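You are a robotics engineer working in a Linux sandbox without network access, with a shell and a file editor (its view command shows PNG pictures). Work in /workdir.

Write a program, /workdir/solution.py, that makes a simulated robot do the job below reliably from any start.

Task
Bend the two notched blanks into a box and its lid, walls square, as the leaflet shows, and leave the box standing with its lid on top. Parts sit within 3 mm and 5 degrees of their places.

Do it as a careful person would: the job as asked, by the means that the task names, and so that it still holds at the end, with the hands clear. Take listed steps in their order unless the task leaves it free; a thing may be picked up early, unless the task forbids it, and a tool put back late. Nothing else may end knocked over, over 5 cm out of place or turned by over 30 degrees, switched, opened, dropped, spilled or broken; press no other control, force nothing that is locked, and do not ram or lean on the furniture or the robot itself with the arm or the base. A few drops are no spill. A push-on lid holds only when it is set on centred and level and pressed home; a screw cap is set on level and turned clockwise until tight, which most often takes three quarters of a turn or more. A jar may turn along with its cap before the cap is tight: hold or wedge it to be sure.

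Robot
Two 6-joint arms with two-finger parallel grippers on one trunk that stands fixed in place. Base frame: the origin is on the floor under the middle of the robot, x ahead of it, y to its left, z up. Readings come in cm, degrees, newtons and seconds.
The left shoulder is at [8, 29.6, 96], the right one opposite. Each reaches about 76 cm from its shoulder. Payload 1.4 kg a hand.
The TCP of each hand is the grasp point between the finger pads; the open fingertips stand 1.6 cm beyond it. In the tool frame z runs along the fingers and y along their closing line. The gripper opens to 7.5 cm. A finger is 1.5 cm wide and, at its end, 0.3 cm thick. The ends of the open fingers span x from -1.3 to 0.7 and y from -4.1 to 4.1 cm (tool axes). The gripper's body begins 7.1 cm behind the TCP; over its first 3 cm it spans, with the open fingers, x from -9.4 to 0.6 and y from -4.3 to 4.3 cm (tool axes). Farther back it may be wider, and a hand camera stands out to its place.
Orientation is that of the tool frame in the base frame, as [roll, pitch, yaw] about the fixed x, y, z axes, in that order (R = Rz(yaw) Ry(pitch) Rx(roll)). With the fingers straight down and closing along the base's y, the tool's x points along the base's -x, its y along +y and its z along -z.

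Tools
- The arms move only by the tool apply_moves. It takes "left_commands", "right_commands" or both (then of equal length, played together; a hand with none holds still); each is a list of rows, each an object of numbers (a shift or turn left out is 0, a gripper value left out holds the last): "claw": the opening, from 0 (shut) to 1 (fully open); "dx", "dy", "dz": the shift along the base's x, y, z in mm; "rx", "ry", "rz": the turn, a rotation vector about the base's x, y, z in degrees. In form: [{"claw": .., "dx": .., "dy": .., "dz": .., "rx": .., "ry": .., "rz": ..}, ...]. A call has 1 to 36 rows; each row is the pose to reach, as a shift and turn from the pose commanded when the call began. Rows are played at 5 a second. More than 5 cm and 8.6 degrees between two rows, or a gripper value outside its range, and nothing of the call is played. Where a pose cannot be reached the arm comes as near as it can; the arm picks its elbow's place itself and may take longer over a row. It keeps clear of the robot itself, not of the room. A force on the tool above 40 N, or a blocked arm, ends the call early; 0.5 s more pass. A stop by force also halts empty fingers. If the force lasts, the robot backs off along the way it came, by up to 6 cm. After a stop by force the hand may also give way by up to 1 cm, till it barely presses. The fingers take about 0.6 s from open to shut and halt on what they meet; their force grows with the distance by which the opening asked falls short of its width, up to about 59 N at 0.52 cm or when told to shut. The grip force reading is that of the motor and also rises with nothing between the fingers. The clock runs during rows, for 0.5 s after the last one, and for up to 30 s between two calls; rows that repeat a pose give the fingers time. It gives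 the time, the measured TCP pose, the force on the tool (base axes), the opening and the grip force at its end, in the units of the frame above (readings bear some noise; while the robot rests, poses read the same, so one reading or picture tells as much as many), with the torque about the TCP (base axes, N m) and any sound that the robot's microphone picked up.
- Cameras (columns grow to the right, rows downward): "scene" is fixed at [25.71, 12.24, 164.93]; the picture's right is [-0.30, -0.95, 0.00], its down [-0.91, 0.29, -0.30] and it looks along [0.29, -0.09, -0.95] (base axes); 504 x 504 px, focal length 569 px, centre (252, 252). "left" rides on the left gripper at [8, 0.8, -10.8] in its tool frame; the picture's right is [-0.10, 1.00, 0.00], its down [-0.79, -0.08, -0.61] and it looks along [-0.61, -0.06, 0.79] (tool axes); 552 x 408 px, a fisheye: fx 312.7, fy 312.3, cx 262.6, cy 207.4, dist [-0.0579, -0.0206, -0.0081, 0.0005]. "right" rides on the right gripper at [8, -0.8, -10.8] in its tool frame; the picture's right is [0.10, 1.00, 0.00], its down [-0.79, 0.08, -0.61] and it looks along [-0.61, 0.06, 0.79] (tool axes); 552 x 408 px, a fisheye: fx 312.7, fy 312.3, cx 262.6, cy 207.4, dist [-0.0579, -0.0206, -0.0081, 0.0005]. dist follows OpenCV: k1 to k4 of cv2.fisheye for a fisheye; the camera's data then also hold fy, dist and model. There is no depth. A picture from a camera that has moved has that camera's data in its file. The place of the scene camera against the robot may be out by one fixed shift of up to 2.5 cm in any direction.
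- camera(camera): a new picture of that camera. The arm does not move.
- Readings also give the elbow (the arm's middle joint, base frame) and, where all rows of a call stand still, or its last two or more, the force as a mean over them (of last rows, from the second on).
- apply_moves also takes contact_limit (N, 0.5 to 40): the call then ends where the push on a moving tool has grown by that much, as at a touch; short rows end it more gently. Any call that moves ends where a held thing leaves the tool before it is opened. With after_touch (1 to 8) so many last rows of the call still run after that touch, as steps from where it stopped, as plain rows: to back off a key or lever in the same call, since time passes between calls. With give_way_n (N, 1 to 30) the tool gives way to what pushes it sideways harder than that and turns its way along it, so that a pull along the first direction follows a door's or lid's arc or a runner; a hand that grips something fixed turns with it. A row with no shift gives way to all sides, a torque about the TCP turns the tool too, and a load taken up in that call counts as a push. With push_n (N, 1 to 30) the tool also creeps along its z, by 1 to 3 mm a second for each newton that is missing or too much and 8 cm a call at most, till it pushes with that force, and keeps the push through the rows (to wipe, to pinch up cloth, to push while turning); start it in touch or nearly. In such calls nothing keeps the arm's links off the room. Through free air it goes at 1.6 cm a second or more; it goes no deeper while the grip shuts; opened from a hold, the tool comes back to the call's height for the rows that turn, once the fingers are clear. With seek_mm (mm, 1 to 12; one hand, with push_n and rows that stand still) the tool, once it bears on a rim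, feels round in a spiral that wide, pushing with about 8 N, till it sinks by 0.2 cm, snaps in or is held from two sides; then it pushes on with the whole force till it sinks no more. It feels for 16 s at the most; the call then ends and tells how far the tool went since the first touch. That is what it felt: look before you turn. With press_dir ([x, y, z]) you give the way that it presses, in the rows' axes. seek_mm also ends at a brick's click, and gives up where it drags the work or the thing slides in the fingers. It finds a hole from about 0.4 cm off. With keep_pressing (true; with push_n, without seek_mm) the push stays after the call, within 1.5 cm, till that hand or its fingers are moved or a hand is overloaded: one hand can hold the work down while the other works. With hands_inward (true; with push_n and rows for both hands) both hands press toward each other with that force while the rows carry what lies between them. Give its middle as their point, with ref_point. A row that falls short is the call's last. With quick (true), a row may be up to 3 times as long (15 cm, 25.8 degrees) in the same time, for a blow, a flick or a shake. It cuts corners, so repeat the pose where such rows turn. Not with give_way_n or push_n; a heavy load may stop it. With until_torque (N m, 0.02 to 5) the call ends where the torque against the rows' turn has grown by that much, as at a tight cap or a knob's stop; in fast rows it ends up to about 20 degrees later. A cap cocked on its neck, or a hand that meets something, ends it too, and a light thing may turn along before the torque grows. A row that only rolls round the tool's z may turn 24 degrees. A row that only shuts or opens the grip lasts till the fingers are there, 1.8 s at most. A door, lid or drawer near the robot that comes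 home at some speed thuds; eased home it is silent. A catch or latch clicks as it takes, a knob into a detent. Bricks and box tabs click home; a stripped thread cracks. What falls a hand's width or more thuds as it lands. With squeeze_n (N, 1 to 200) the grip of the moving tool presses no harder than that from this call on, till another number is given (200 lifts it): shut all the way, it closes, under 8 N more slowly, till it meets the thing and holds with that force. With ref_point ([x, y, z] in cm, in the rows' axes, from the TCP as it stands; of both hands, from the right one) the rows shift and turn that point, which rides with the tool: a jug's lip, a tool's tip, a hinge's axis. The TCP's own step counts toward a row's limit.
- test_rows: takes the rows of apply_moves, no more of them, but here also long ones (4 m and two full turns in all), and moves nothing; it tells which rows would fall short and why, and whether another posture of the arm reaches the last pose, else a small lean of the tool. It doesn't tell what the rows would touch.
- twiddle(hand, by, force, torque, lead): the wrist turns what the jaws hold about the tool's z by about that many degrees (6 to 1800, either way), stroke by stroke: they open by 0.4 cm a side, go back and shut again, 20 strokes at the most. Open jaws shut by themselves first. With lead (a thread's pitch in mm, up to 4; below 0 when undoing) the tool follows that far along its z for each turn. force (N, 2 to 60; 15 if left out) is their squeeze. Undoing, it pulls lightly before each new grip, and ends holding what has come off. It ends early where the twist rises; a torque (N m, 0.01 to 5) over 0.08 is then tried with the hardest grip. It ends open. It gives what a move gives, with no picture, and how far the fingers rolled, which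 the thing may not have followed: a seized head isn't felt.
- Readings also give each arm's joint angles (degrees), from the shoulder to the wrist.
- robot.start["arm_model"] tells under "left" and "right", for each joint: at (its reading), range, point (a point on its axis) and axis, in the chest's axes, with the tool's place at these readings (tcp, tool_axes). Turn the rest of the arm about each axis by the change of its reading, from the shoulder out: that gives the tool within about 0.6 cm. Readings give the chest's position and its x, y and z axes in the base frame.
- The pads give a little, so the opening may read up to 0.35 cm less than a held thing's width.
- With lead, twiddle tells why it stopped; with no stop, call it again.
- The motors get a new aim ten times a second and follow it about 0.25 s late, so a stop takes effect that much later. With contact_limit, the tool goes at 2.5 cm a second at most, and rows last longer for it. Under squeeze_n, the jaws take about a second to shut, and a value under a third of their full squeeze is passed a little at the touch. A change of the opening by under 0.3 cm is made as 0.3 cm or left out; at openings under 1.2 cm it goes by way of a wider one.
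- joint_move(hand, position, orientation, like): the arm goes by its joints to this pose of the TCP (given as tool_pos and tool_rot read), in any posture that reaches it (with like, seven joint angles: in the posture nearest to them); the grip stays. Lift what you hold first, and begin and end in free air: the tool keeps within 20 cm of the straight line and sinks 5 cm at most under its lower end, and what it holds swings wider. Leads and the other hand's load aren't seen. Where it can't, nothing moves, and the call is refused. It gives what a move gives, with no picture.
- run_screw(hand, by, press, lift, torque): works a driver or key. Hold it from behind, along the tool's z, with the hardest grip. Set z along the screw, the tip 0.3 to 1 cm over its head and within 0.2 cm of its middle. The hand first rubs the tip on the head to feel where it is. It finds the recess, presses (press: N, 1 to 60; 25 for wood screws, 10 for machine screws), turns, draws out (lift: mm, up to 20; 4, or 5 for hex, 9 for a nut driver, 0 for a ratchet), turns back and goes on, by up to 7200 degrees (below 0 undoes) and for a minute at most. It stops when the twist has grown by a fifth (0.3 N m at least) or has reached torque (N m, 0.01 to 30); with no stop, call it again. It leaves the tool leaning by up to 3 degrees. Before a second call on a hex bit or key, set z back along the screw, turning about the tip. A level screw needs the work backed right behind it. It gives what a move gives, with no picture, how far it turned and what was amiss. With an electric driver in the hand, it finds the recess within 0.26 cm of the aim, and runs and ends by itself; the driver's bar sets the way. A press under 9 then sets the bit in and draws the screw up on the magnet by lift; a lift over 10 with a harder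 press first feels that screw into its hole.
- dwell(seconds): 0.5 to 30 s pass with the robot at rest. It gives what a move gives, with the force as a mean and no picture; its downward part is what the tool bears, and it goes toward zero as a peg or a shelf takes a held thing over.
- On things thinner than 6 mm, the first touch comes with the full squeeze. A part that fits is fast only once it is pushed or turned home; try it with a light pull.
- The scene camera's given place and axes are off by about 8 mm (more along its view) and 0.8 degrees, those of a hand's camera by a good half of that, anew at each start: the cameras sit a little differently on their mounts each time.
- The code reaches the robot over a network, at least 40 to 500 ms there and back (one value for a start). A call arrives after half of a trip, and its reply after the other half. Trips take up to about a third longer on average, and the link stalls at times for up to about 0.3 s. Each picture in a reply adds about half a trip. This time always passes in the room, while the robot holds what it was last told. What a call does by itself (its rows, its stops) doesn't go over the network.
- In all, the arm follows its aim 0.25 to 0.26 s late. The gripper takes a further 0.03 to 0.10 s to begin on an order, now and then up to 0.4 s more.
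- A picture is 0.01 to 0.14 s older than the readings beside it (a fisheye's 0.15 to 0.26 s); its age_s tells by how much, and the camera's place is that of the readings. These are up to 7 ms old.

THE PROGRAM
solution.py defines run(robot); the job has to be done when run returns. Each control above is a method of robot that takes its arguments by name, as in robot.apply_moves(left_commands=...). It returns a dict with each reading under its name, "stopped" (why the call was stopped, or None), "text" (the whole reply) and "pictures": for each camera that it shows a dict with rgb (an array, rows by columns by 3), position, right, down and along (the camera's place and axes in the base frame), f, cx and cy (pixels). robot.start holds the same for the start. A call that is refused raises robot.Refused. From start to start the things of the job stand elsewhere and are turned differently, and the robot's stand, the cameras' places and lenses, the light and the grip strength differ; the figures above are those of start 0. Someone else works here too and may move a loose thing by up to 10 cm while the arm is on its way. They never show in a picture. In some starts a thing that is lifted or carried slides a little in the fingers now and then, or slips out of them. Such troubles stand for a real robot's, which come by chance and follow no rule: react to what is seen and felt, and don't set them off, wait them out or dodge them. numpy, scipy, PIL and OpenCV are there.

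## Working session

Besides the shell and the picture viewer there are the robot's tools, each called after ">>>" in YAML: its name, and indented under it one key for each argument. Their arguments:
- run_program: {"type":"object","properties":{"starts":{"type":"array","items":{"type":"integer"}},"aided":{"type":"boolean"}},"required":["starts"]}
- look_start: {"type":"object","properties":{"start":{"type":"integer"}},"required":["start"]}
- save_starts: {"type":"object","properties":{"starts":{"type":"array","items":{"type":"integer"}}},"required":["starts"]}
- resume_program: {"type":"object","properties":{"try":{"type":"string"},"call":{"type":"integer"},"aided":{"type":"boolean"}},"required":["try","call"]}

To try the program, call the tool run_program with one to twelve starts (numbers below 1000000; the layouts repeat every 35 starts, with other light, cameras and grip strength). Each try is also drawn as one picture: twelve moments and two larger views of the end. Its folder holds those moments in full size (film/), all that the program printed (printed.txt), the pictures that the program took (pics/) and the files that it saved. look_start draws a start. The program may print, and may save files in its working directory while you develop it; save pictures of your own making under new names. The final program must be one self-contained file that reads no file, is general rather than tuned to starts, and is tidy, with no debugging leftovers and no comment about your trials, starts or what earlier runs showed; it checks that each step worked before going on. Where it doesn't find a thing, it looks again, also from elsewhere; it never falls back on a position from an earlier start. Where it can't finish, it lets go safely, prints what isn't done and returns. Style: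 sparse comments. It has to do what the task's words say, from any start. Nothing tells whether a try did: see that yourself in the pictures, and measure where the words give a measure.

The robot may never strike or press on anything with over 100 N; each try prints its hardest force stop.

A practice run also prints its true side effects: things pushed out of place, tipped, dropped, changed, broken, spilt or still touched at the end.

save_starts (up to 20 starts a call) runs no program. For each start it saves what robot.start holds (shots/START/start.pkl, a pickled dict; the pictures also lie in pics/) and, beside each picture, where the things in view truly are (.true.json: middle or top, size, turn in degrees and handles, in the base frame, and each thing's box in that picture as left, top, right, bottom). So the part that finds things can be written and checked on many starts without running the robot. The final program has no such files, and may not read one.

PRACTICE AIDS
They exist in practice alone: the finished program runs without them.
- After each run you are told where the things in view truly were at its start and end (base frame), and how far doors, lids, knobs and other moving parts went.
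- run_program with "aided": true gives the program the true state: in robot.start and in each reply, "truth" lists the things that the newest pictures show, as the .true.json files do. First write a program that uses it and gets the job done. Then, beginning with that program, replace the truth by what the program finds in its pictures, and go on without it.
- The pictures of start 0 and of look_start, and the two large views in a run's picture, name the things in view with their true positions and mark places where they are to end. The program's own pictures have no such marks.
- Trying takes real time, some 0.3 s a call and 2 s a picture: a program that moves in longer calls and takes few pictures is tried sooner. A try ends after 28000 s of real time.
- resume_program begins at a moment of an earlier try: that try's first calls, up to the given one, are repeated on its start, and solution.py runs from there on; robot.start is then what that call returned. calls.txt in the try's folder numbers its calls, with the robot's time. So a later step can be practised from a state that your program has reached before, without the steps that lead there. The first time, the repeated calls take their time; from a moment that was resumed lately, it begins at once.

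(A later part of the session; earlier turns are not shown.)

```bash
cd /workdir; ls; wc -l src/*.py dev/*; cat src/a_geom.py src/b_arm.py
```

```text
__pycache__
dev
pics
runs
shots
solution.py
src
start0
tmp
   87 src/a_geom.py
  164 src/b_arm.py
  131 src/c_vision.py
  186 src/d_tray.py
  180 src/e_world.py
  305 src/f_task.py
    9 dev/build.sh
   36 dev/devlog.py
   13 dev/e1.py
   12 dev/e2.py
   18 dev/e3.py
   27 dev/e4.py
   22 dev/e5.py
   16 dev/e6.py
   59 dev/lib0.py
   24 dev/tools.py
   47 dev/vis0.py
 1336 total
"""Folds two tin blanks over their blocks, turns the box up and puts the lid on it."""
import cv2
import numpy as np
from scipy.ndimage import map_coordinates
from scipy.spatial.distance import cdist
from scipy.spatial.transform import Rotation

# Lengths are in cm, angles in degrees, poses are 4 x 4 matrices. Most helpers also take stacks of them.


class Trouble(Exception):
    pass


def vec(*v):
    return np.array(v, float)


def norm(v):
    return np.linalg.norm(v, axis=-1)


def unit(v):
    return v / (norm(v)[..., None] + 1e-12)


def rot(v):
    v = np.radians(np.asarray(v, float))
    K, t = np.cross(np.eye(3), unit(v)[..., None, :]), norm(v)[..., None, None]
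    return np.eye(3) + np.sin(t) * K + (1 - np.cos(t)) * K @ K


def frame(p=(0, 0, 0), R=np.eye(3)):
    p = np.asarray(p, float)
    T = np.zeros(np.broadcast_shapes(p.shape[:-1], R.shape[:-2]) + (4, 4))
    T[..., :3, :3], T[..., :3, 3], T[..., 3, 3] = R, p, 1
    return T


def shift(x=0.0, y=0.0, z=0.0):
    return frame(np.stack(np.broadcast_arrays(x, y, z), -1))


def turn(x=0.0, y=0.0, z=0.0):
    return frame(R=rot(np.stack(np.broadcast_arrays(x, y, z), -1)))


inv = np.linalg.inv


def apply(T, P):
    P = np.asarray(P, float)
    if P.ndim == 1:
        return T[..., :3, :3] @ P + T[..., :3, 3]
    return P @ np.swapaxes(T[..., :3, :3], -1, -2) + T[..., None, :3, 3]


def nudge(T, x):
    """T turned by x[:3] about its own origin and shifted by x[3:6], in the outer axes."""
    return frame(T[..., :3, 3] + x[..., 3:6], rot(x[..., :3]) @ T[..., :3, :3])


def between(A, B):
    return np.r_[Rotation.from_matrix(B[:3, :3] @ A[:3, :3].T).as_rotvec(degrees=True), B[:3, 3] - A[:3, 3]]


def line(A, B, step=1.0):
    d = between(A, B)
    n = int(max(norm(d[3:]), norm(d[:3]) / 4) / step) + 1
    return nudge(A, d * np.arange(1, n + 1)[:, None] / n)


def heading(T):
    return np.degrees(np.arctan2(T[1, 0], T[0, 0]))


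def slant(T):
    return np.degrees(np.arccos(min(abs(T[2, 2]), 1)))


def lack(value, wanted):
    """0 where the value is as large as wanted, 1 where it is 0, and steeply more below."""
    return np.maximum(1 - value / wanted, 0) ** 2 + 30 * np.maximum(-value / wanted, 0)


UP = vec(0, 0, 1)
DOWN = turn(y=180)


# ---------------------------------------------------------------- arms

STIFFNESS = vec(320, 320, 300, 13, 14, 10.4)  # of the motors, N m / rad
FLEX = 0.16  # what the links yield unread, as a share of what the motors yield
TIP_MIDDLE = vec(0.1, 0, 1.55)


class Arm:
    """One arm. `aim` is the commanded pose; `offsets` and `local` take readings to true poses."""

    def __init__(self, rig, side):
        self.rig, self.side = rig, side
        self.sign = 1 if side == "left" else -1
        model = rig.robot.start["arm_model"][side]
        used = norm(np.array(model["axis"])) > 0.5
        chest = frame(rig.state["chest position"], np.array(rig.state["chest axes"], float).T)
        self.zero = np.array(model["at"], float)[used]
        self.limits = np.array(model["range"], float)[used]
        self.points = apply(chest, np.array(model["point"])[used])
        self.axes = unit(np.array(model["axis"], float)[used] @ chest[:3, :3].T)
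        self.read()
        self.first = self.aim = self.seen_at = self.reading
        self.offsets, self.local = np.zeros(6), np.zeros(6)
        self.mount = self.given_mount = self.load = None
        self.adrift = False

    def read(self):
        s = self.rig.state
        R = Rotation.from_euler("xyz", s[self.side + "_tool_rot"], degrees=True).as_matrix()
        self.reading = frame(s[self.side + "_tool_pos"], R)

    @property
    def gap(self):
        return float(self.rig.state[self.side + "_finger_gap"])

    @property
    def joints(self):
        return self.solve(self.reading)[0] + self.offsets

    @property
    def pose(self):
        return nudge(self.chain(self.joints)[0], self.local)

    def chain(self, q):
        """The tool's pose and each joint's point and axis at these angles."""
        T, points, axes = frame(np.zeros(q.shape[:-1] + (3,))), [], []
        for i, (p, a) in enumerate(zip(self.points, self.axes)):
            points.append(apply(T, p))
            axes.append(T[..., :3, :3] @ a)
            R = rot(a * (q[..., i, None] - self.zero[i]))
            T = T @ frame(p - R @ p, R)
        return T @ self.first, np.stack(points, -2), np.stack(axes, -2)

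    def solve(self, T):
        """Joint angles for a pose, and their least distance from a limit (negative: out of reach)."""
        P, A = self.points, self.axes
        ahead, M = np.cross(A[1], UP), T @ inv(self.first)
        wrist = P[5] + A[5] * ((P[4] - P[5]) @ A[5])
        w = apply(M, wrist) - P[0]
        swing = np.angle((w @ ahead + 1j * (w @ A[1])) / ((wrist - P[0]) @ ahead + 1j * ((wrist - P[0]) @ A[1])))
        back = rot(UP * -np.degrees(swing)[..., None])
        R, w = back @ M[..., :3, :3], (back @ w[..., None])[..., 0]

        def flat(v):
            return v @ ahead + 1j * (v @ UP)

        pitch = -np.angle(flat(R @ A[5]) / flat(A[5]))
        yaw = (np.arcsin(np.clip(R @ A[5] @ A[1], -1, 1)) - np.arcsin(A[5] @ A[1])) * np.sign(np.cross(A[4], A[5]) @ A[1])
        rest = rot(A[4] * -np.degrees(yaw)[..., None]) @ rot(A[1] * -np.degrees(pitch)[..., None]) @ R @ A[4]
        roll = np.arctan2(rest @ np.cross(A[5], A[4]), rest @ A[4])
        upper, fore = flat(P[2] - P[1]), flat(P[3] - P[2])
        span = flat(w) - flat(wrist - P[3]) * np.exp(-1j * pitch) - flat(P[1] - P[0])
        cosine = (abs(span) ** 2 - abs(upper) ** 2 - abs(fore) ** 2) / (2 * abs(upper) * abs(fore))
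        bend = np.arccos(np.clip(cosine, -1, 1))
        elbow = bend + np.angle(fore / upper)
        lift = -np.angle(span / (upper + fore * np.exp(-1j * elbow)))
        q = self.zero + np.degrees(np.stack([swing * A[0, 2], lift, elbow, pitch - lift - elbow, yaw, roll], -1))
        q = (q + 180) % 360 - 180
        room = np.minimum(q - self.limits[:, 0], self.limits[:, 1] - q).min(-1)
        return q, np.minimum(room, np.where(cosine < 1, np.degrees(bend) - 20, -20 * cosine))

    def levers(self, q):
        """Each joint's torque per newton at the fingertips."""
        T, points, axes = self.chain(q)
        return np.cross(axes, apply(T, TIP_MIDDLE)[..., None, :] - points) / 100

    def yielding(self, q, force):
        """How far each joint's aim has to lead for the fingertips to push with this force."""
        return np.degrees((self.levers(q) * force[..., None, :]).sum(-1) / STIFFNESS) * (1 + FLEX)

    def pressing(self):
        """The true pose under load and the force that the fingertips push with."""
        lead = self.solve(self.aim)[0] - self.solve(self.reading)[0]
        q, weight = self.joints - FLEX * lead, 1 / vec(1, 1.5, 1.5, 0.2, 0.15, 0.1)
        force = np.linalg.lstsq(self.levers(q) * weight[:, None], np.radians(lead) * STIFFNESS * weight, rcond=None)[0]
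        return nudge(self.chain(q)[0], self.local), force

    def aims(self, T, force=None):
        """The poses to command for these true poses."""
        q = self.solve(nudge(T, -self.local))[0]
        return self.chain(q - self.offsets + (0 if force is None else self.yielding(q, force)))[0]

    def go(self, T, force=None, **options):
        return self.rig.move({self: self.aims(T, force).reshape(-1, 4, 4)}, **options)

    def slide(self, T, step=1.0, **options):
        """A straight move through free air."""
        return self.go(line(self.pose, T, step), **options)

    def settle(self, T, within=0.07, tries=3):
        """Moves on until the tool is there, as friction leaves it short of its aim."""
        for _ in range(tries):
            e = between(self.pose, T)
            if np.abs(e[3:]).max() < within and np.abs(e[:3]).max() < 8 * within:
                break
            self.rig.move({self: [nudge(self.aim, 0.8 * e)]})

    def jaws(self, gap, **options):
        return self.rig.move({self: [self.aim]}, gap=gap, **options)


class Rig:
    def __init__(self, robot):
        self.robot = robot
        self.state = dict(robot.start)
        self.left, self.right = self.arms = Arm(self, "left"), Arm(self, "right")

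    def other(self, arm):
        return self.right if arm is self.left else self.left

    def move(self, paths, step=4.5, gap=None, **options):
        """Plays the paths (arm: aims) together; tells whether they ran to their ends."""
        plans = {}
        for arm, path in paths.items():
            plans[arm], last = [], arm.aim
            for T in path:
                d = between(last, T)
                n = int(max(norm(d[:3]) / 8, norm(d[3:]) / step)) + 1
                plans[arm] += [nudge(last, d * (i + 1) / n) for i in range(n)]
                last = T
        count = max(map(len, plans.values())) + 2
        for first in range(0, count, 36):
            commands, ends = {}, {}
            for arm, plan in plans.items():
                rows = commands[arm.side + "_commands"] = []
                for i in range(first, min(first + 36, count)):
                    ends[arm] = plan[min(i, len(plan) - 1)]
                    d = between(arm.aim, ends[arm]) * vec(1, 1, 1, 10, 10, 10)
                    rows.append(dict(zip(("rx", "ry", "rz", "dx", "dy", "dz"), d.tolist())))
                    if gap is not None:
                        rows[-1]["claw"] = float(np.clip(gap / 7.5, 0, 1))
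            reply = self.robot.apply_moves(**commands, **options)
            self.state.update(reply)
            for arm in self.arms:
                arm.read()
            short = [arm for arm in plans if any(key.startswith(arm.side + " hand out of reach") for key in reply)]
            for arm in plans:
                halted = bool(reply["stopped"]) or arm in short
                arm.aim, arm.adrift = arm.reading if halted else ends[arm], arm.adrift or halted
            if reply["stopped"] or short:
                return False
        return True
```

```bash
cd /workdir; cat src/c_vision.py src/d_tray.py
```

```text
# ---------------------------------------------------------------- pictures

class View:
    """A picture with its lens; `pose` takes camera axes to the frame of the readings."""

    def __init__(self, picture):
        self.data = picture
        u, _, vt = np.linalg.svd(np.stack([picture[k] for k in ("right", "down", "along")], 1))
        self.pose = frame(picture["position"], u @ vt)
        rgb = picture["rgb"].astype("f4")
        self.grey = cv2.GaussianBlur(rgb.mean(2), (0, 0), 0.5)
        self.warmth = cv2.GaussianBlur(np.log((rgb[..., 0] + 8) / (rgb[..., 2] + 8)), (0, 0), 0.9)
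        self.hidden = np.zeros(self.grey.shape, "u1")
        if picture.get("model") == "fisheye":
            v, u = np.indices(self.grey.shape)
            self.hidden[np.hypot(u - picture["cx"], v - picture["cy"]) > 0.88 * picture["f"]] = 1

    def pixels(self, Q):
        d = self.data
        x, y, z = Q[..., 0], Q[..., 1], Q[..., 2]
        if d.get("model") == "fisheye":
            r = np.hypot(x, y) + 1e-12
            t = np.minimum(np.arctan2(r, z), 1.35)
            k, t2 = d["dist"], t * t
            s = t * (1 + t2 * (k[0] + t2 * (k[1] + t2 * (k[2] + t2 * k[3])))) / r
        else:
            s = 1 / np.maximum(z, 1e-3)
        return np.stack([d["cx"] + d["f"] * s * x, d["cy"] + d.get("fy", d["f"]) * s * y], -1)

    def project(self, P):
        return self.pixels(apply(inv(self.pose), P))

    def normals(self, Q, along):
        u = self.pixels(Q)
        d = unit(self.pixels(Q + 0.01 * along) - u)
        return u, np.c_[-d[:, 1], d[:, 0]]

    def hide(self, pieces, grow):
        """Marks the outlines of convex pieces, given in camera axes, as not to be used."""
        for Q in pieces:
            Q = Q[Q[:, 2] > 0.5]
            if len(Q) > 2:
                hull = cv2.convexHull(np.round(self.pixels(Q)).astype("i4"))
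                cv2.fillPoly(self.hidden, [hull], 1)
                cv2.polylines(self.hidden, [hull], True, 1, 2 * grow + 1)


def sample(image, u, order=1, outside=None):
    mode = dict(mode="nearest") if outside is None else dict(cval=outside)
    return map_coordinates(image, [u[..., 1], u[..., 0]], order=order, **mode)


def peaks(strength, steps):
    """Place and height of each row's highest value, to a fraction of a step."""
    i, k = np.arange(len(strength)), np.clip(strength.argmax(1), 1, len(steps) - 2)
    a, b, c = strength[i, k - 1], strength[i, k], strength[i, k + 1]
    part = np.clip(0.5 * (a - c) / (np.minimum(a - 2 * b + c, 0) - 1e-9), -1, 1)
    return steps[k] + part * (steps[1] - steps[0]), b


def slopes(f, n, h=1e-3):
    r = f(np.zeros(n))
    return r, np.stack([(f(h * e) - r) / h for e in np.eye(n)], 1)


# ---------------------------------------------------------------- the gripper's shape

FRONT, TIP = 0.62, 1.5


def finger_outer(z):
    return 0.287 + 0.175 * (TIP - z) + 0.238 * np.maximum(0, -1.18 - z)


def finger_back(z):
    return -0.618 - 0.98 * (1.3 - z) + 0.0373 * z * z


def finger_outline(gap):
    """Points and directions along the fingers' outline, as the hand's own camera sees it."""
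    points, along = [], []
    for s in (-1, 1):
        curves = ((lambda z: np.c_[FRONT + 0 * z, s * (gap / 2 + finger_outer(z)), z], np.arange(1.3, -5.1, -0.2), s),
                  (lambda z: np.c_[finger_back(z), s * (gap / 2 + 0.034 - 0.054 * z), z], np.arange(0.9, -3, -0.2), -s))
        for curve, z, way in curves:
            points.append(curve(z))
            along.append(way * unit(curve(z + 0.01) - curve(z)))
        points.append([(FRONT, s * (gap / 2 + y), TIP) for y in (0.07, 0.09, 0.11)])
        along.append([(0, -1, 0)] * 3)
    return np.vstack(points), np.vstack(along)


def cuboid(x, y, z):
    return np.array([(a, b, c) for a in np.linspace(*x, 4) for b in np.linspace(*y, 4) for c in np.linspace(*z, 4)])


def gripper_pieces(gap):
    """Convex pieces of fingers and body in the tool frame."""
    pieces = []
    for s in (-1, 1):
        for span in ((1.6, -1.18), (-1.18, -5.3), (-5.3, -7.1)):
            pieces.append(np.array([(x, s * (gap / 2 + y), z) for z in np.linspace(*span, 4)
                                    for x, y in ((FRONT, 0), (FRONT, min(finger_outer(z), 2.5)), (finger_back(z) - 0.1, 0))]))
    return pieces + [cuboid((-9.4, 0.9), (-5, 5), (-10, -6.6))]


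def find_mount(view, given, gap):
    """The camera's true pose in the tool frame, from where it sees the fingers; None if unclear."""
    P, along = finger_outline(gap)
    Q = apply(inv(given), P)
    _, n = view.normals(Q, along @ given[:3, :3])
    grid = np.arange(-1.8, 1.81, 0.12)
    moves = np.stack(np.meshgrid(grid, grid, np.arange(-2, 2.01, 0.4)), -1).reshape(-1, 3)
    u, log = view.pixels(Q[None, ::2] - moves[:, None]), np.log(view.grey + 5)
    score = np.minimum(sample(log, u + 3 * n[::2], 0) - sample(log, u - 3 * n[::2], 0), 0.8).mean(1)
    x = np.r_[0, 0, 0, given[:3, :3] @ moves[score.argmax()]]
    prior = 1 / vec(0.3, 0.3, 0.3, 0.6, 0.6, 0.6) ** 2
    for reach in (7, 5, 3, 3, 2, 2, 2):
        T = nudge(given, x)
        u, n = view.normals(apply(inv(T), P), along @ T[:3, :3])
        steps = np.arange(-reach - 1, reach + 1.01, 0.5)
        grey = sample(view.grey, u[:, None] + n[:, None] * steps[:, None])
        off, rise = peaks(grey[:, 2:] - grey[:, :-2], steps[1:-1])
        r, J = slopes(lambda d: ((view.pixels(apply(inv(nudge(given, x + d)), P)) - u) * n).sum(1) - off, 6)
        w = 2.0 * (rise > 8) / (1 + (r / (0.25 * reach)) ** 2)
        x = x - np.linalg.solve(J.T @ (J * w[:, None]) + np.diag(prior), J.T @ (w * r) + prior * x)
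    good = (np.abs(r) < 0.6) & (rise > 8)
    tips = ((np.abs(r) < 1) & (rise > 6))[P[:, 2] == TIP].reshape(2, 3).sum(1)
    return nudge(given, x) if good.mean() > 0.55 and tips.min() >= 2 else None


# ---------------------------------------------------------------- the blanks

SHEET = 0.07
FAR, LEFT, NEAR, RIGHT = range(4)
OUTWARD = np.array([(1, 0, 0), (0, 1, 0), (-1, 0, 0), (0, -1, 0)], float)
HINGE = np.cross(UP, OUTWARD)


class Tray:
    """A blank: its floor is the x-y plane of `pose`, and its four flaps fold toward -z."""

    def __init__(self, name, length, width, wall, block_height):
        self.name, self.wall, self.block_height = name, wall, block_height
        self.reach = vec(length, width, length, width) / 2
        self.span = vec(width, length, width, length) / 2
        self.angles = np.zeros(4)
        self.pose = self.block = None
        self.torque = 0.03 * 2 * self.span
        rows = []
        for i, span in enumerate(self.span):
            for u in np.arange(0.25 - span, span - 0.2, 0.25):
                rows += [(i, u, wall, 0), (i, u, 0, 2)]
            rows += [(i, s * span, r, s) for r in np.arange(0.3, wall - 0.15, 0.2) for s in (-1, 1)]
        rows = np.array(sorted(rows, key=lambda row: (row[0], row[3])))
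        self.flap, self.u, self.r = rows[:, 0].astype(int), rows[:, 1], rows[:, 2]
        self.kind = rows[:, 3].astype(int)
        self.edge = 4 * self.flap + self.kind + 1

    def axes(self, angles):
        """Each flap's direction from its hinge, and its outer normal."""
        c, s = np.cos(np.radians(angles))[:, None], np.sin(np.radians(angles))[:, None]
        return c * OUTWARD - s * UP, s * OUTWARD + c * UP

    def points(self, angles):
        i = self.flap
        return self.reach[i, None] * OUTWARD[i] + self.u[:, None] * HINGE[i] + self.r[:, None] * self.axes(angles)[0][i]

    def plates(self, angles):
        """Middle and half sides of the floor and the flaps."""
        way = self.axes(angles)[0] * self.wall / 2
        return [(0 * UP, self.reach[0] * OUTWARD[0], self.reach[1] * OUTWARD[1])] + [
            (self.reach[i] * OUTWARD[i] + way[i], way[i], self.span[i] * HINGE[i]) for i in range(4)]

    def corners(self):
        return apply(self.pose, [c + s * a + t * b for c, a, b in self.plates(self.angles) for s in (-1, 1) for t in (-1, 1)])

    def block_plates(self):
        x, y, z = (self.reach[0] - 0.1) * OUTWARD[0], (self.reach[1] - 0.1) * OUTWARD[1], UP * (self.block_height / 2 - 0.05)
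        middle = -UP * (self.block_height / 2 + 0.05)
        return [(middle + s * n, a, b) for n, a, b in ((x, y, z), (y, x, z), (z, x, y)) for s in (-1, 1)]


def placed(T, plates):
    return [(apply(T, c), T[:3, :3] @ a, T[:3, :3] @ b) for c, a, b in plates]


def blocked(Q, plates, slack):
    """Which of these points, in camera axes, lie behind one of the plates."""
    hit, distance = np.zeros(len(Q), bool), np.linalg.norm(Q, axis=1)
    for c, a, b in plates:
        n = unit(np.cross(a, b))
        t = (c @ n) / (Q @ n + 1e-9)
        X = t[:, None] * Q - c
        hit |= ((t > 0) & ((1 - t) * distance > 0.35) & (np.abs(X @ unit(a)) < np.linalg.norm(a) + slack)
                & (np.abs(X @ unit(b)) < np.linalg.norm(b) + slack))
    return hit


def visible_edges(view, tray, T, angles, others):
    """The tray's edge samples that the view shows: index, thickness offset, pixel, outward normal."""
    X = inv(view.pose) @ T
    i, kind = tray.flap, tray.kind
    way, face = (v[i] for v in tray.axes(angles))
    fold, side = (kind == 2)[:, None], (np.abs(kind) == 1)[:, None]
    Q = apply(X, tray.points(angles))
    sight = unit(-Q) @ X[:3, :3]
    along = np.where(side, way, HINGE[i])
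    outward = np.where(fold, unit(face + UP), np.where(side, kind[:, None] * HINGE[i], way))
    across = np.cross(along, sight)
    across *= np.sign((across * outward).sum(1))[:, None]
    extra = SHEET / 2 * np.where(fold, face + UP, face * np.sign((face * across).sum(1))[:, None])
    Q = Q + extra @ X[:3, :3].T
    u, n = view.normals(Q, along @ X[:3, :3].T)
    n *= np.sign(((view.pixels(Q + 0.01 * across @ X[:3, :3].T) - u) * n).sum(1))[:, None]
    seen = (sample(view.hidden, u, 0, 1) == 0) & (np.abs((along * sight).sum(1)) < 0.93)
    seen &= (kind != 2) | ((angles[i] > 25) & (np.maximum(sight[:, 2], (sight * face).sum(1)) > 0.05))
    seen &= ~blocked(Q, placed(X, tray.plates(angles)), -0.02) & ~blocked(Q, placed(inv(view.pose), others), 0.1)
    return np.flatnonzero(seen), extra[seen], u[seen], n[seen]


def edge_strength(view, u, n, steps):
    """How strongly brightness and colour change at each step along the normals."""
    line = u[:, None] + n[:, None] * np.r_[steps[0] - 0.5, steps, steps[-1] + 0.5][:, None]
    grey, warmth = sample(view.grey, line), sample(view.warmth, line)
    light = np.abs(grey[:, 2:] - grey[:, :-2]) / (grey.mean(1, keepdims=True) + 25)
    return light + np.maximum(warmth[:, 2:] - warmth[:, :-2], 0)


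def misses(view, tray, T, angles, edges):
    """How the samples move along their normals as the tray's pose and angles change."""
    index, extra, u, n = edges

    def across(d):
        Q = apply(inv(view.pose) @ nudge(T, d), tray.points(angles + d[6:])[index] + extra)
        return (view.pixels(Q) * n).sum(1)

    return slopes(across, 10)[1]


def rough_fits(view, tray, spread, others):
    """Changes of pose and angles, drawn from their spread, that lay many samples on edges."""
    edges = visible_edges(view, tray, tray.pose, tray.angles, others)
    if len(edges[0]) < 25:
        return []
    J, root = misses(view, tray, tray.pose, tray.angles, edges), np.linalg.cholesky(spread)
    steps, rng, fits = np.arange(-60, 60.1, 0.5), np.random.default_rng(0), []
    strength = np.minimum(edge_strength(view, edges[2], edges[3], steps), 0.15).astype("f4")
    wide = np.sqrt(((J @ root) ** 2).sum(1).mean())
    for blur in (0.6, 0.25):
        z = 1.3 * rng.standard_normal((600, 10))
        for shrink in (1, 0.6, 0.35, 0.2, 0.1):
            width = 2 * max(1, blur * shrink * wide)
            soft = cv2.GaussianBlur(cv2.dilate(strength, np.ones((1, 2 * int(width / 2) + 1))), (0, 1), width / 2)
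            at = np.clip(np.round(z @ (J @ root).T * 2).astype(int) + 120, 0, 240)
            best = z[np.argsort((z * z).sum(1) * 0.0005 - soft[np.arange(len(J)), at].mean(1))[:15]]
            z = np.vstack([best, np.repeat(best, 39, 0) + 0.5 * shrink * rng.standard_normal((585, 10))])
        fits.append(root @ z[0])
    return fits


def fit_tray(view, tray, T, spread, others=(), x=np.zeros(10), reaches=(7, 5, 4, 3, 2, 2, 1.5)):
    """Lays the tray's edges on the picture's. Returns the change of pose and angles, the picture's
    information about it, and the share and number of the visible samples that found an edge."""
    prior = inv(spread)
    for reach in reaches:
        pose, angles = nudge(T, x), tray.angles + x[6:]
        edges = index, _, u, n = visible_edges(view, tray, pose, angles, others)
        if len(index) < 25:
            return x, np.zeros((10, 10)), 0.0, 0
        steps = np.arange(-reach - 0.5, reach + 0.51, 0.5)
        close = (tray.edge[index, None] == tray.edge[index]) & (np.abs(index[:, None] - index) <= 2)
        strength = close @ edge_strength(view, u, n, steps) / close.sum(1, keepdims=True)
        off, height = peaks(np.sqrt(strength) * np.exp(-0.25 * (steps / (reach + 1)) ** 2), steps)
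        clear = (height > 0.17) & (np.abs(off) < reach + 0.2)
        trust = clear * np.minimum(height / 0.3, 1) ** 2
        # Samples on one edge share their errors, so a long edge counts for less than its length.
        trust = trust / (0.15 + 0.08 * np.bincount(tray.edge[index], trust, 16)[tray.edge[index]])
        J, d = misses(view, tray, pose, angles, edges), np.zeros(10)
        for scale in (0.6, 0.35, 0.25, 0.25):
            w = trust / (1 + ((J @ d - off) / max(scale * reach, 0.5)) ** 2)
            information = J.T @ (J * w[:, None])
            d = np.linalg.solve(information + prior, J.T @ (w * off) - prior @ x)
        x = x + d
    found = clear & (np.abs(J @ d - off) < 0.9)
    return x, information, found.mean(), int(found.sum())


def search_flat(view, tray, height):
    """Likely poses of a flat blank at this height anywhere on the near part of the bench."""
    cell = 0.3
    X, Y = np.meshgrid(np.arange(12, 78, cell), np.arange(-52, 52, cell), indexing="ij")
    u = view.project(np.stack([X, Y, X * 0 + height], -1))
    usable = cv2.erode((sample(view.hidden, u, 0, 1) == 0).astype("u1"), np.ones((5, 5), "u1"))
    light, warmth = (np.gradient(cv2.GaussianBlur(sample(m, u), (0, 0), 1.0)) for m in (np.log(view.grey + 20), view.warmth))
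    free = tray.kind != 2
    P = tray.points(np.zeros(4))[free]
    normal = np.where((tray.kind == 0)[:, None], OUTWARD[tray.flap], tray.kind[:, None] * HINGE[tray.flap])[free]
    best = []
    for yaw in range(-90, 90, 4):
        R, score = rot((0, 0, yaw)), 0
        for out in OUTWARD:
            a, b, _ = R @ out
            edge = (np.minimum(np.abs(a * light[0] + b * light[1]) / 0.06, 1)
                    + np.clip((a * warmth[0] + b * warmth[1]) / 0.025, -1, 1)) / 2
            kernel = np.zeros((81, 81), "f4")
            np.add.at(kernel, tuple(np.round(P[normal @ out > 0.5] @ R.T / cell).astype(int).T[:2] + 40), 1 / len(P))
            score = score + cv2.filter2D(np.where(usable, edge, 0.2).astype("f4"), -1, kernel, borderType=cv2.BORDER_CONSTANT)
        k = np.unravel_index(score.argmax(), score.shape)
        best.append((float(score[k]), shift(X[k], Y[k], height) @ turn(z=yaw)))
    poses = []
    for score, T in sorted(best, key=lambda b: -b[0]):
        if score > 0.3 and all(np.linalg.norm(between(T, other)[3:]) > 2 for other in poses):
            poses.append(T)
    return poses[:3]
```

```bash
cd /workdir; cat src/e_world.py
```

```text
# ---------------------------------------------------------------- what is where

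JOINT_ERROR = vec(1.0, 1.4, 1.6, 3.0, 1.7, 2.7)
LOCAL_ERROR = vec(0.4, 0.4, 0.3, 0.1, 0.1, 0.13)


def hand_spheres(gap):
    """Centres and radii in the tool frame; the fingers come first."""
    rows = [(x, s * (gap / 2 + y), z, 0.05 * (1.5 - z)) for z in (1.5, 0.5, -0.7, -2, -3.8, -5.8) for s in (-1, 1)
            for x, y in ((FRONT, min(finger_outer(z), 2) - 0.1), (finger_back(z), 0.1), (finger_back(z) / 2, finger_outer(z) / 2))]
    rows += [(x, y, -8.5, 1.9) for x in (-0.9, -4.4, -7.9) for y in (-3.2, 0, 3.2)]
    rows += [(-4.4, 0, z, 3.3) for z in (-11.5, -14.5, -17.5)]
    rows += [(1.5, 0, -12, 1.2), (4.5, 0, -12, 1.2), (8.7, 0, -11.7, 2.6)]
    return np.array(rows)[:, :3], np.array(rows)[:, 3]


FINGERS = slice(0, 36)


def arm_spheres(arm, q, gap):
    T, points, axes = arm.chain(q)
    centres, radii = hand_spheres(gap)
    shoulder, elbow, wrist, motor = (points[..., i, :] for i in (1, 2, 3, 4))
    links = [motor, motor + 2.2 * unit(motor - apply(T, (-4.4, 0, -16.7))), wrist, (motor + wrist) / 2]
    links += [wrist + t * (elbow - wrist) for t in (0.2, 0.4, 0.6, 0.8, 1)] + [(shoulder + elbow) / 2]
    return np.concatenate([apply(T, centres), np.stack(links, -2)], -2), np.r_[radii, 3.6, 3.6, 4.3, 3.6, 3.8, 3.8, 3.8, 4, 5, 4.5]


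def apart(a, b):
    """The least distance between two sets of spheres, for each set in the stack `a`."""
    d = cdist(a[0].reshape(-1, 3), b[0].reshape(-1, 3)).reshape(a[0].shape[:-1] + (-1, len(b[1])))
    return (d - a[1][:, None] - b[1]).min((-1, -2, -3))


def distance(P, solids):
    d = np.full(P.shape[:-1], 99.0)
    for T, half in solids:
        q = np.abs((P - T[:3, 3]) @ T[:3, :3]) - half
        d = np.minimum(d, norm(np.maximum(q, 0)) + np.minimum(q.max(-1), 0))
    return d


def sheet_solids(tray, but=None):
    return [(frame(c, np.stack([unit(a), unit(b), unit(np.cross(a, b))], 1)), vec(norm(a), norm(b), SHEET / 2))
            for i, (c, a, b) in enumerate(placed(tray.pose, tray.plates(tray.angles))) if i - 1 != but]


def block_solid(tray):
    return tray.block @ shift(z=-tray.block_height / 2 - 0.05), vec(tray.reach[0] - 0.1, tray.reach[1] - 0.1, tray.block_height / 2)


class World:
    """The parts' poses and the arms' errors, kept by one Kalman filter."""

    def __init__(self, rig):
        self.rig = rig
        self.box, self.lid = self.trays = Tray("box", 14.0, 5.4, 3.6, 4.4), Tray("lid", 14.4, 5.8, 2.2, 3.0)
        self.slot = {rig.left: 0, rig.right: 12, self.box: 24, self.lid: 40}
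        self.spread = np.diag(np.r_[JOINT_ERROR, LOCAL_ERROR, JOINT_ERROR, LOCAL_ERROR, np.ones(32)] ** 2)
        self.baulk = None

    @property
    def known(self):
        return [tray for tray in self.trays if tray.pose is not None]

    @property
    def bench(self):
        return np.mean([tray.block[2, 3] - tray.block_height - SHEET / 2 for tray in self.known])

    def part(self, tray, first=0, count=10):
        return np.arange(count) + self.slot[tray] + first

    def loosen(self, tray, tilt=0, yaw=0, xy=0, z=0, flaps=0, afresh=False):
        i = self.part(tray)
        if afresh:
            self.spread[i[:6], :] = self.spread[:, i[:6]] = 0
        self.spread[i, i] += np.r_[tilt, tilt, yaw, xy, xy, z, flaps + np.zeros(4)] ** 2

    def pin_block(self, tray):
        """The block is right under the tray."""
        tray.block = tray.pose.copy()
        copy = np.eye(len(self.spread))
        copy[self.part(tray, 10, 6)] = copy[self.part(tray, 0, 6)]
        self.spread = copy @ self.spread @ copy.T

    def picture(self, camera):
        return View(self.rig.robot.camera(camera=camera)["pictures"][camera])

    def view(self, arm):
        """A new picture of this hand's camera, posed in the true frame, with the robot masked out."""
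        view = self.picture(arm.side)
        arm.reading = view.pose @ inv(arm.given_mount)
        d, i = between(arm.seen_at, arm.reading), self.part(arm, 6, 6)
        lasting = np.exp(-norm(d[3:]) / 12 - norm(d[:3]) / 35)
        arm.seen_at, arm.local = arm.reading, arm.local * lasting
        self.spread[i, :] *= lasting
        self.spread[:, i] *= lasting
        self.spread[i, i] += (1 - lasting ** 2) * LOCAL_ERROR ** 2
        view.pose = arm.pose @ arm.mount
        view.hide([apply(inv(arm.mount), P) for P in gripper_pieces(arm.gap)], 3)
        other = self.rig.other(arm)
        centres, radii = arm_spheres(other, other.joints, other.gap)
        balls = centres[FINGERS.stop:, None] + radii[FINGERS.stop:, None, None] * unit(cuboid((-1, 1), (-1, 1), (-1, 1)))
        view.hide([apply(inv(view.pose), P) for P in [apply(other.pose, P) for P in gripper_pieces(other.gap)] + list(balls)], 6)
        return view

    def screens(self, tray):
        """Whatever else may hide this tray's edges."""
        plates = [p for other in self.known for p in placed(other.block, other.block_plates())]
        return plates + [p for other in self.known if other is not tray for p in placed(other.pose, other.plates(other.angles))]

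    def relative(self, arm, tray):
        """How the filter's state changes the tray as this arm's hand sees it."""
        H, (T, points, axes), o = np.zeros((10, len(self.spread))), arm.chain(arm.joints), tray.pose[:3, 3]
        H[:, self.part(tray)] = np.eye(10)
        points, axes = np.vstack([points] + [T[:3, 3]] * 3), np.vstack([axes, np.eye(3)])
        H[:6, self.part(arm, 0, 9)] = -np.c_[axes, np.radians(np.cross(axes, o - points))].T
        H[3:6, self.part(arm, 9, 3)] = -np.eye(3)
        return H

    def doubt(self, arm, tray):
        H = self.relative(arm, tray)
        return float(np.sqrt(np.trace((H @ self.spread @ H.T)[3:6, 3:6])))

    def observe(self, arm, view, tray, least=0.75):
        """Corrects the state by the tray's edges in this view; tells whether they were found."""
        view.pose = arm.pose @ arm.mount
        H, others = self.relative(arm, tray), self.screens(tray)
        S = H @ self.spread @ H.T + 1e-6 * np.eye(10)
        fits = [fit_tray(view, tray, tray.pose, S, others, x) for x in [np.zeros(10)] + rough_fits(view, tray, S, others)]
        x, information, share, count = max(fits, key=lambda f: f[3] * f[2] ** 2 - 0.5 * f[0] @ inv(S) @ f[0])
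        keep(side=arm.side, name=tray.name, cam=view.pose, T=tray.pose, angles=tray.angles, S=S, x=x, others=others, share=share, count=count, hidden=cv2.imencode('.png', view.hidden)[1])  # dev
        note('  see', arm.side[0], tray.name, float(share), count, 'chi', float(x @ inv(S) @ x), 'x', x[:6], tray.angles + x[6:], 'sd', np.sqrt(np.diag(inv(inv(S) + information)))[6:])  # dev
        if share < least or count < 40 or x @ inv(S) @ x > 80:
            return False
        gain = self.spread @ H.T @ inv(S)
        self.spread = self.spread - gain @ (S - inv(inv(S) + information)) @ gain.T
        self.spread = (self.spread + self.spread.T) / 2
        d = gain @ x
        for each in self.rig.arms:
            each.offsets, each.local = each.offsets + d[self.part(each, 0, 6)], each.local + d[self.part(each, 6, 6)]
        for each in self.known:
            each.pose, each.block = nudge(each.pose, d[self.part(each)]), nudge(each.block, d[self.part(each, 10, 6)])
            each.angles = each.angles + d[self.part(each, 6, 4)]
        return True

    def look(self, arm, tray):
        return self.observe(arm, self.view(arm), tray)

    def find_baulk(self, view):
        """The front foot of the dark timber behind the blanks."""
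        x, yaw, y = np.meshgrid(np.arange(44, 80, 0.25), np.arange(-10, 10.1, 1), np.arange(-22, 30, 1.0), indexing="ij")
        x = x - y * np.tan(np.radians(yaw))
        u = [view.project(np.stack([x + dx, y, 0 * y + self.bench], -1)) for dx in (-0.7, 0.7, 4)]
        before, foot, face = (sample(np.log(view.grey + 10), v) for v in u)
        seen = sum(sample(view.hidden, v, 0, 1) for v in u) == 0
        score = (np.clip(before - np.maximum(foot, face), 0, 1) * seen).sum(-1) / (seen.sum(-1) + 6)
        k = np.unravel_index(score.argmax(), score.shape)
        note('baulk', float(score[k]), float(x[k][22]), float(yaw[k][0]))  # dev
        if score[k] > 0.25:
            self.baulk = shift(x[k][22], 0, self.bench) @ turn(z=yaw[k][0])

    def solids(self, but=None):
        fixed = [(self.baulk @ shift(15, 0, 4.5), vec(15, 70, 4.5)),
                 (self.baulk @ shift(1.6, 0, 9) @ turn(y=16) @ shift(10, 0, 15), vec(10, 70, 15))]
        for tray in self.known:
            if tray is not but:
                fixed += [block_solid(tray)] + sheet_solids(tray)
        return fixed

    def room(self, spheres, touched=None):
        """The free distance around an arm; its fingers may be at the `touched` tray."""
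        P, radii = spheres
        d = np.minimum(distance(P, self.solids(touched)), P[..., 2] - self.bench - np.where(radii > 1, 1.0, -0.8))
        if touched is not None:
            body = P[..., FINGERS.stop:, :]
            d[..., FINGERS.stop:] = np.minimum(d[..., FINGERS.stop:], distance(body, sheet_solids(touched) + [block_solid(touched)]))
        return (d - radii).min(-1)
```

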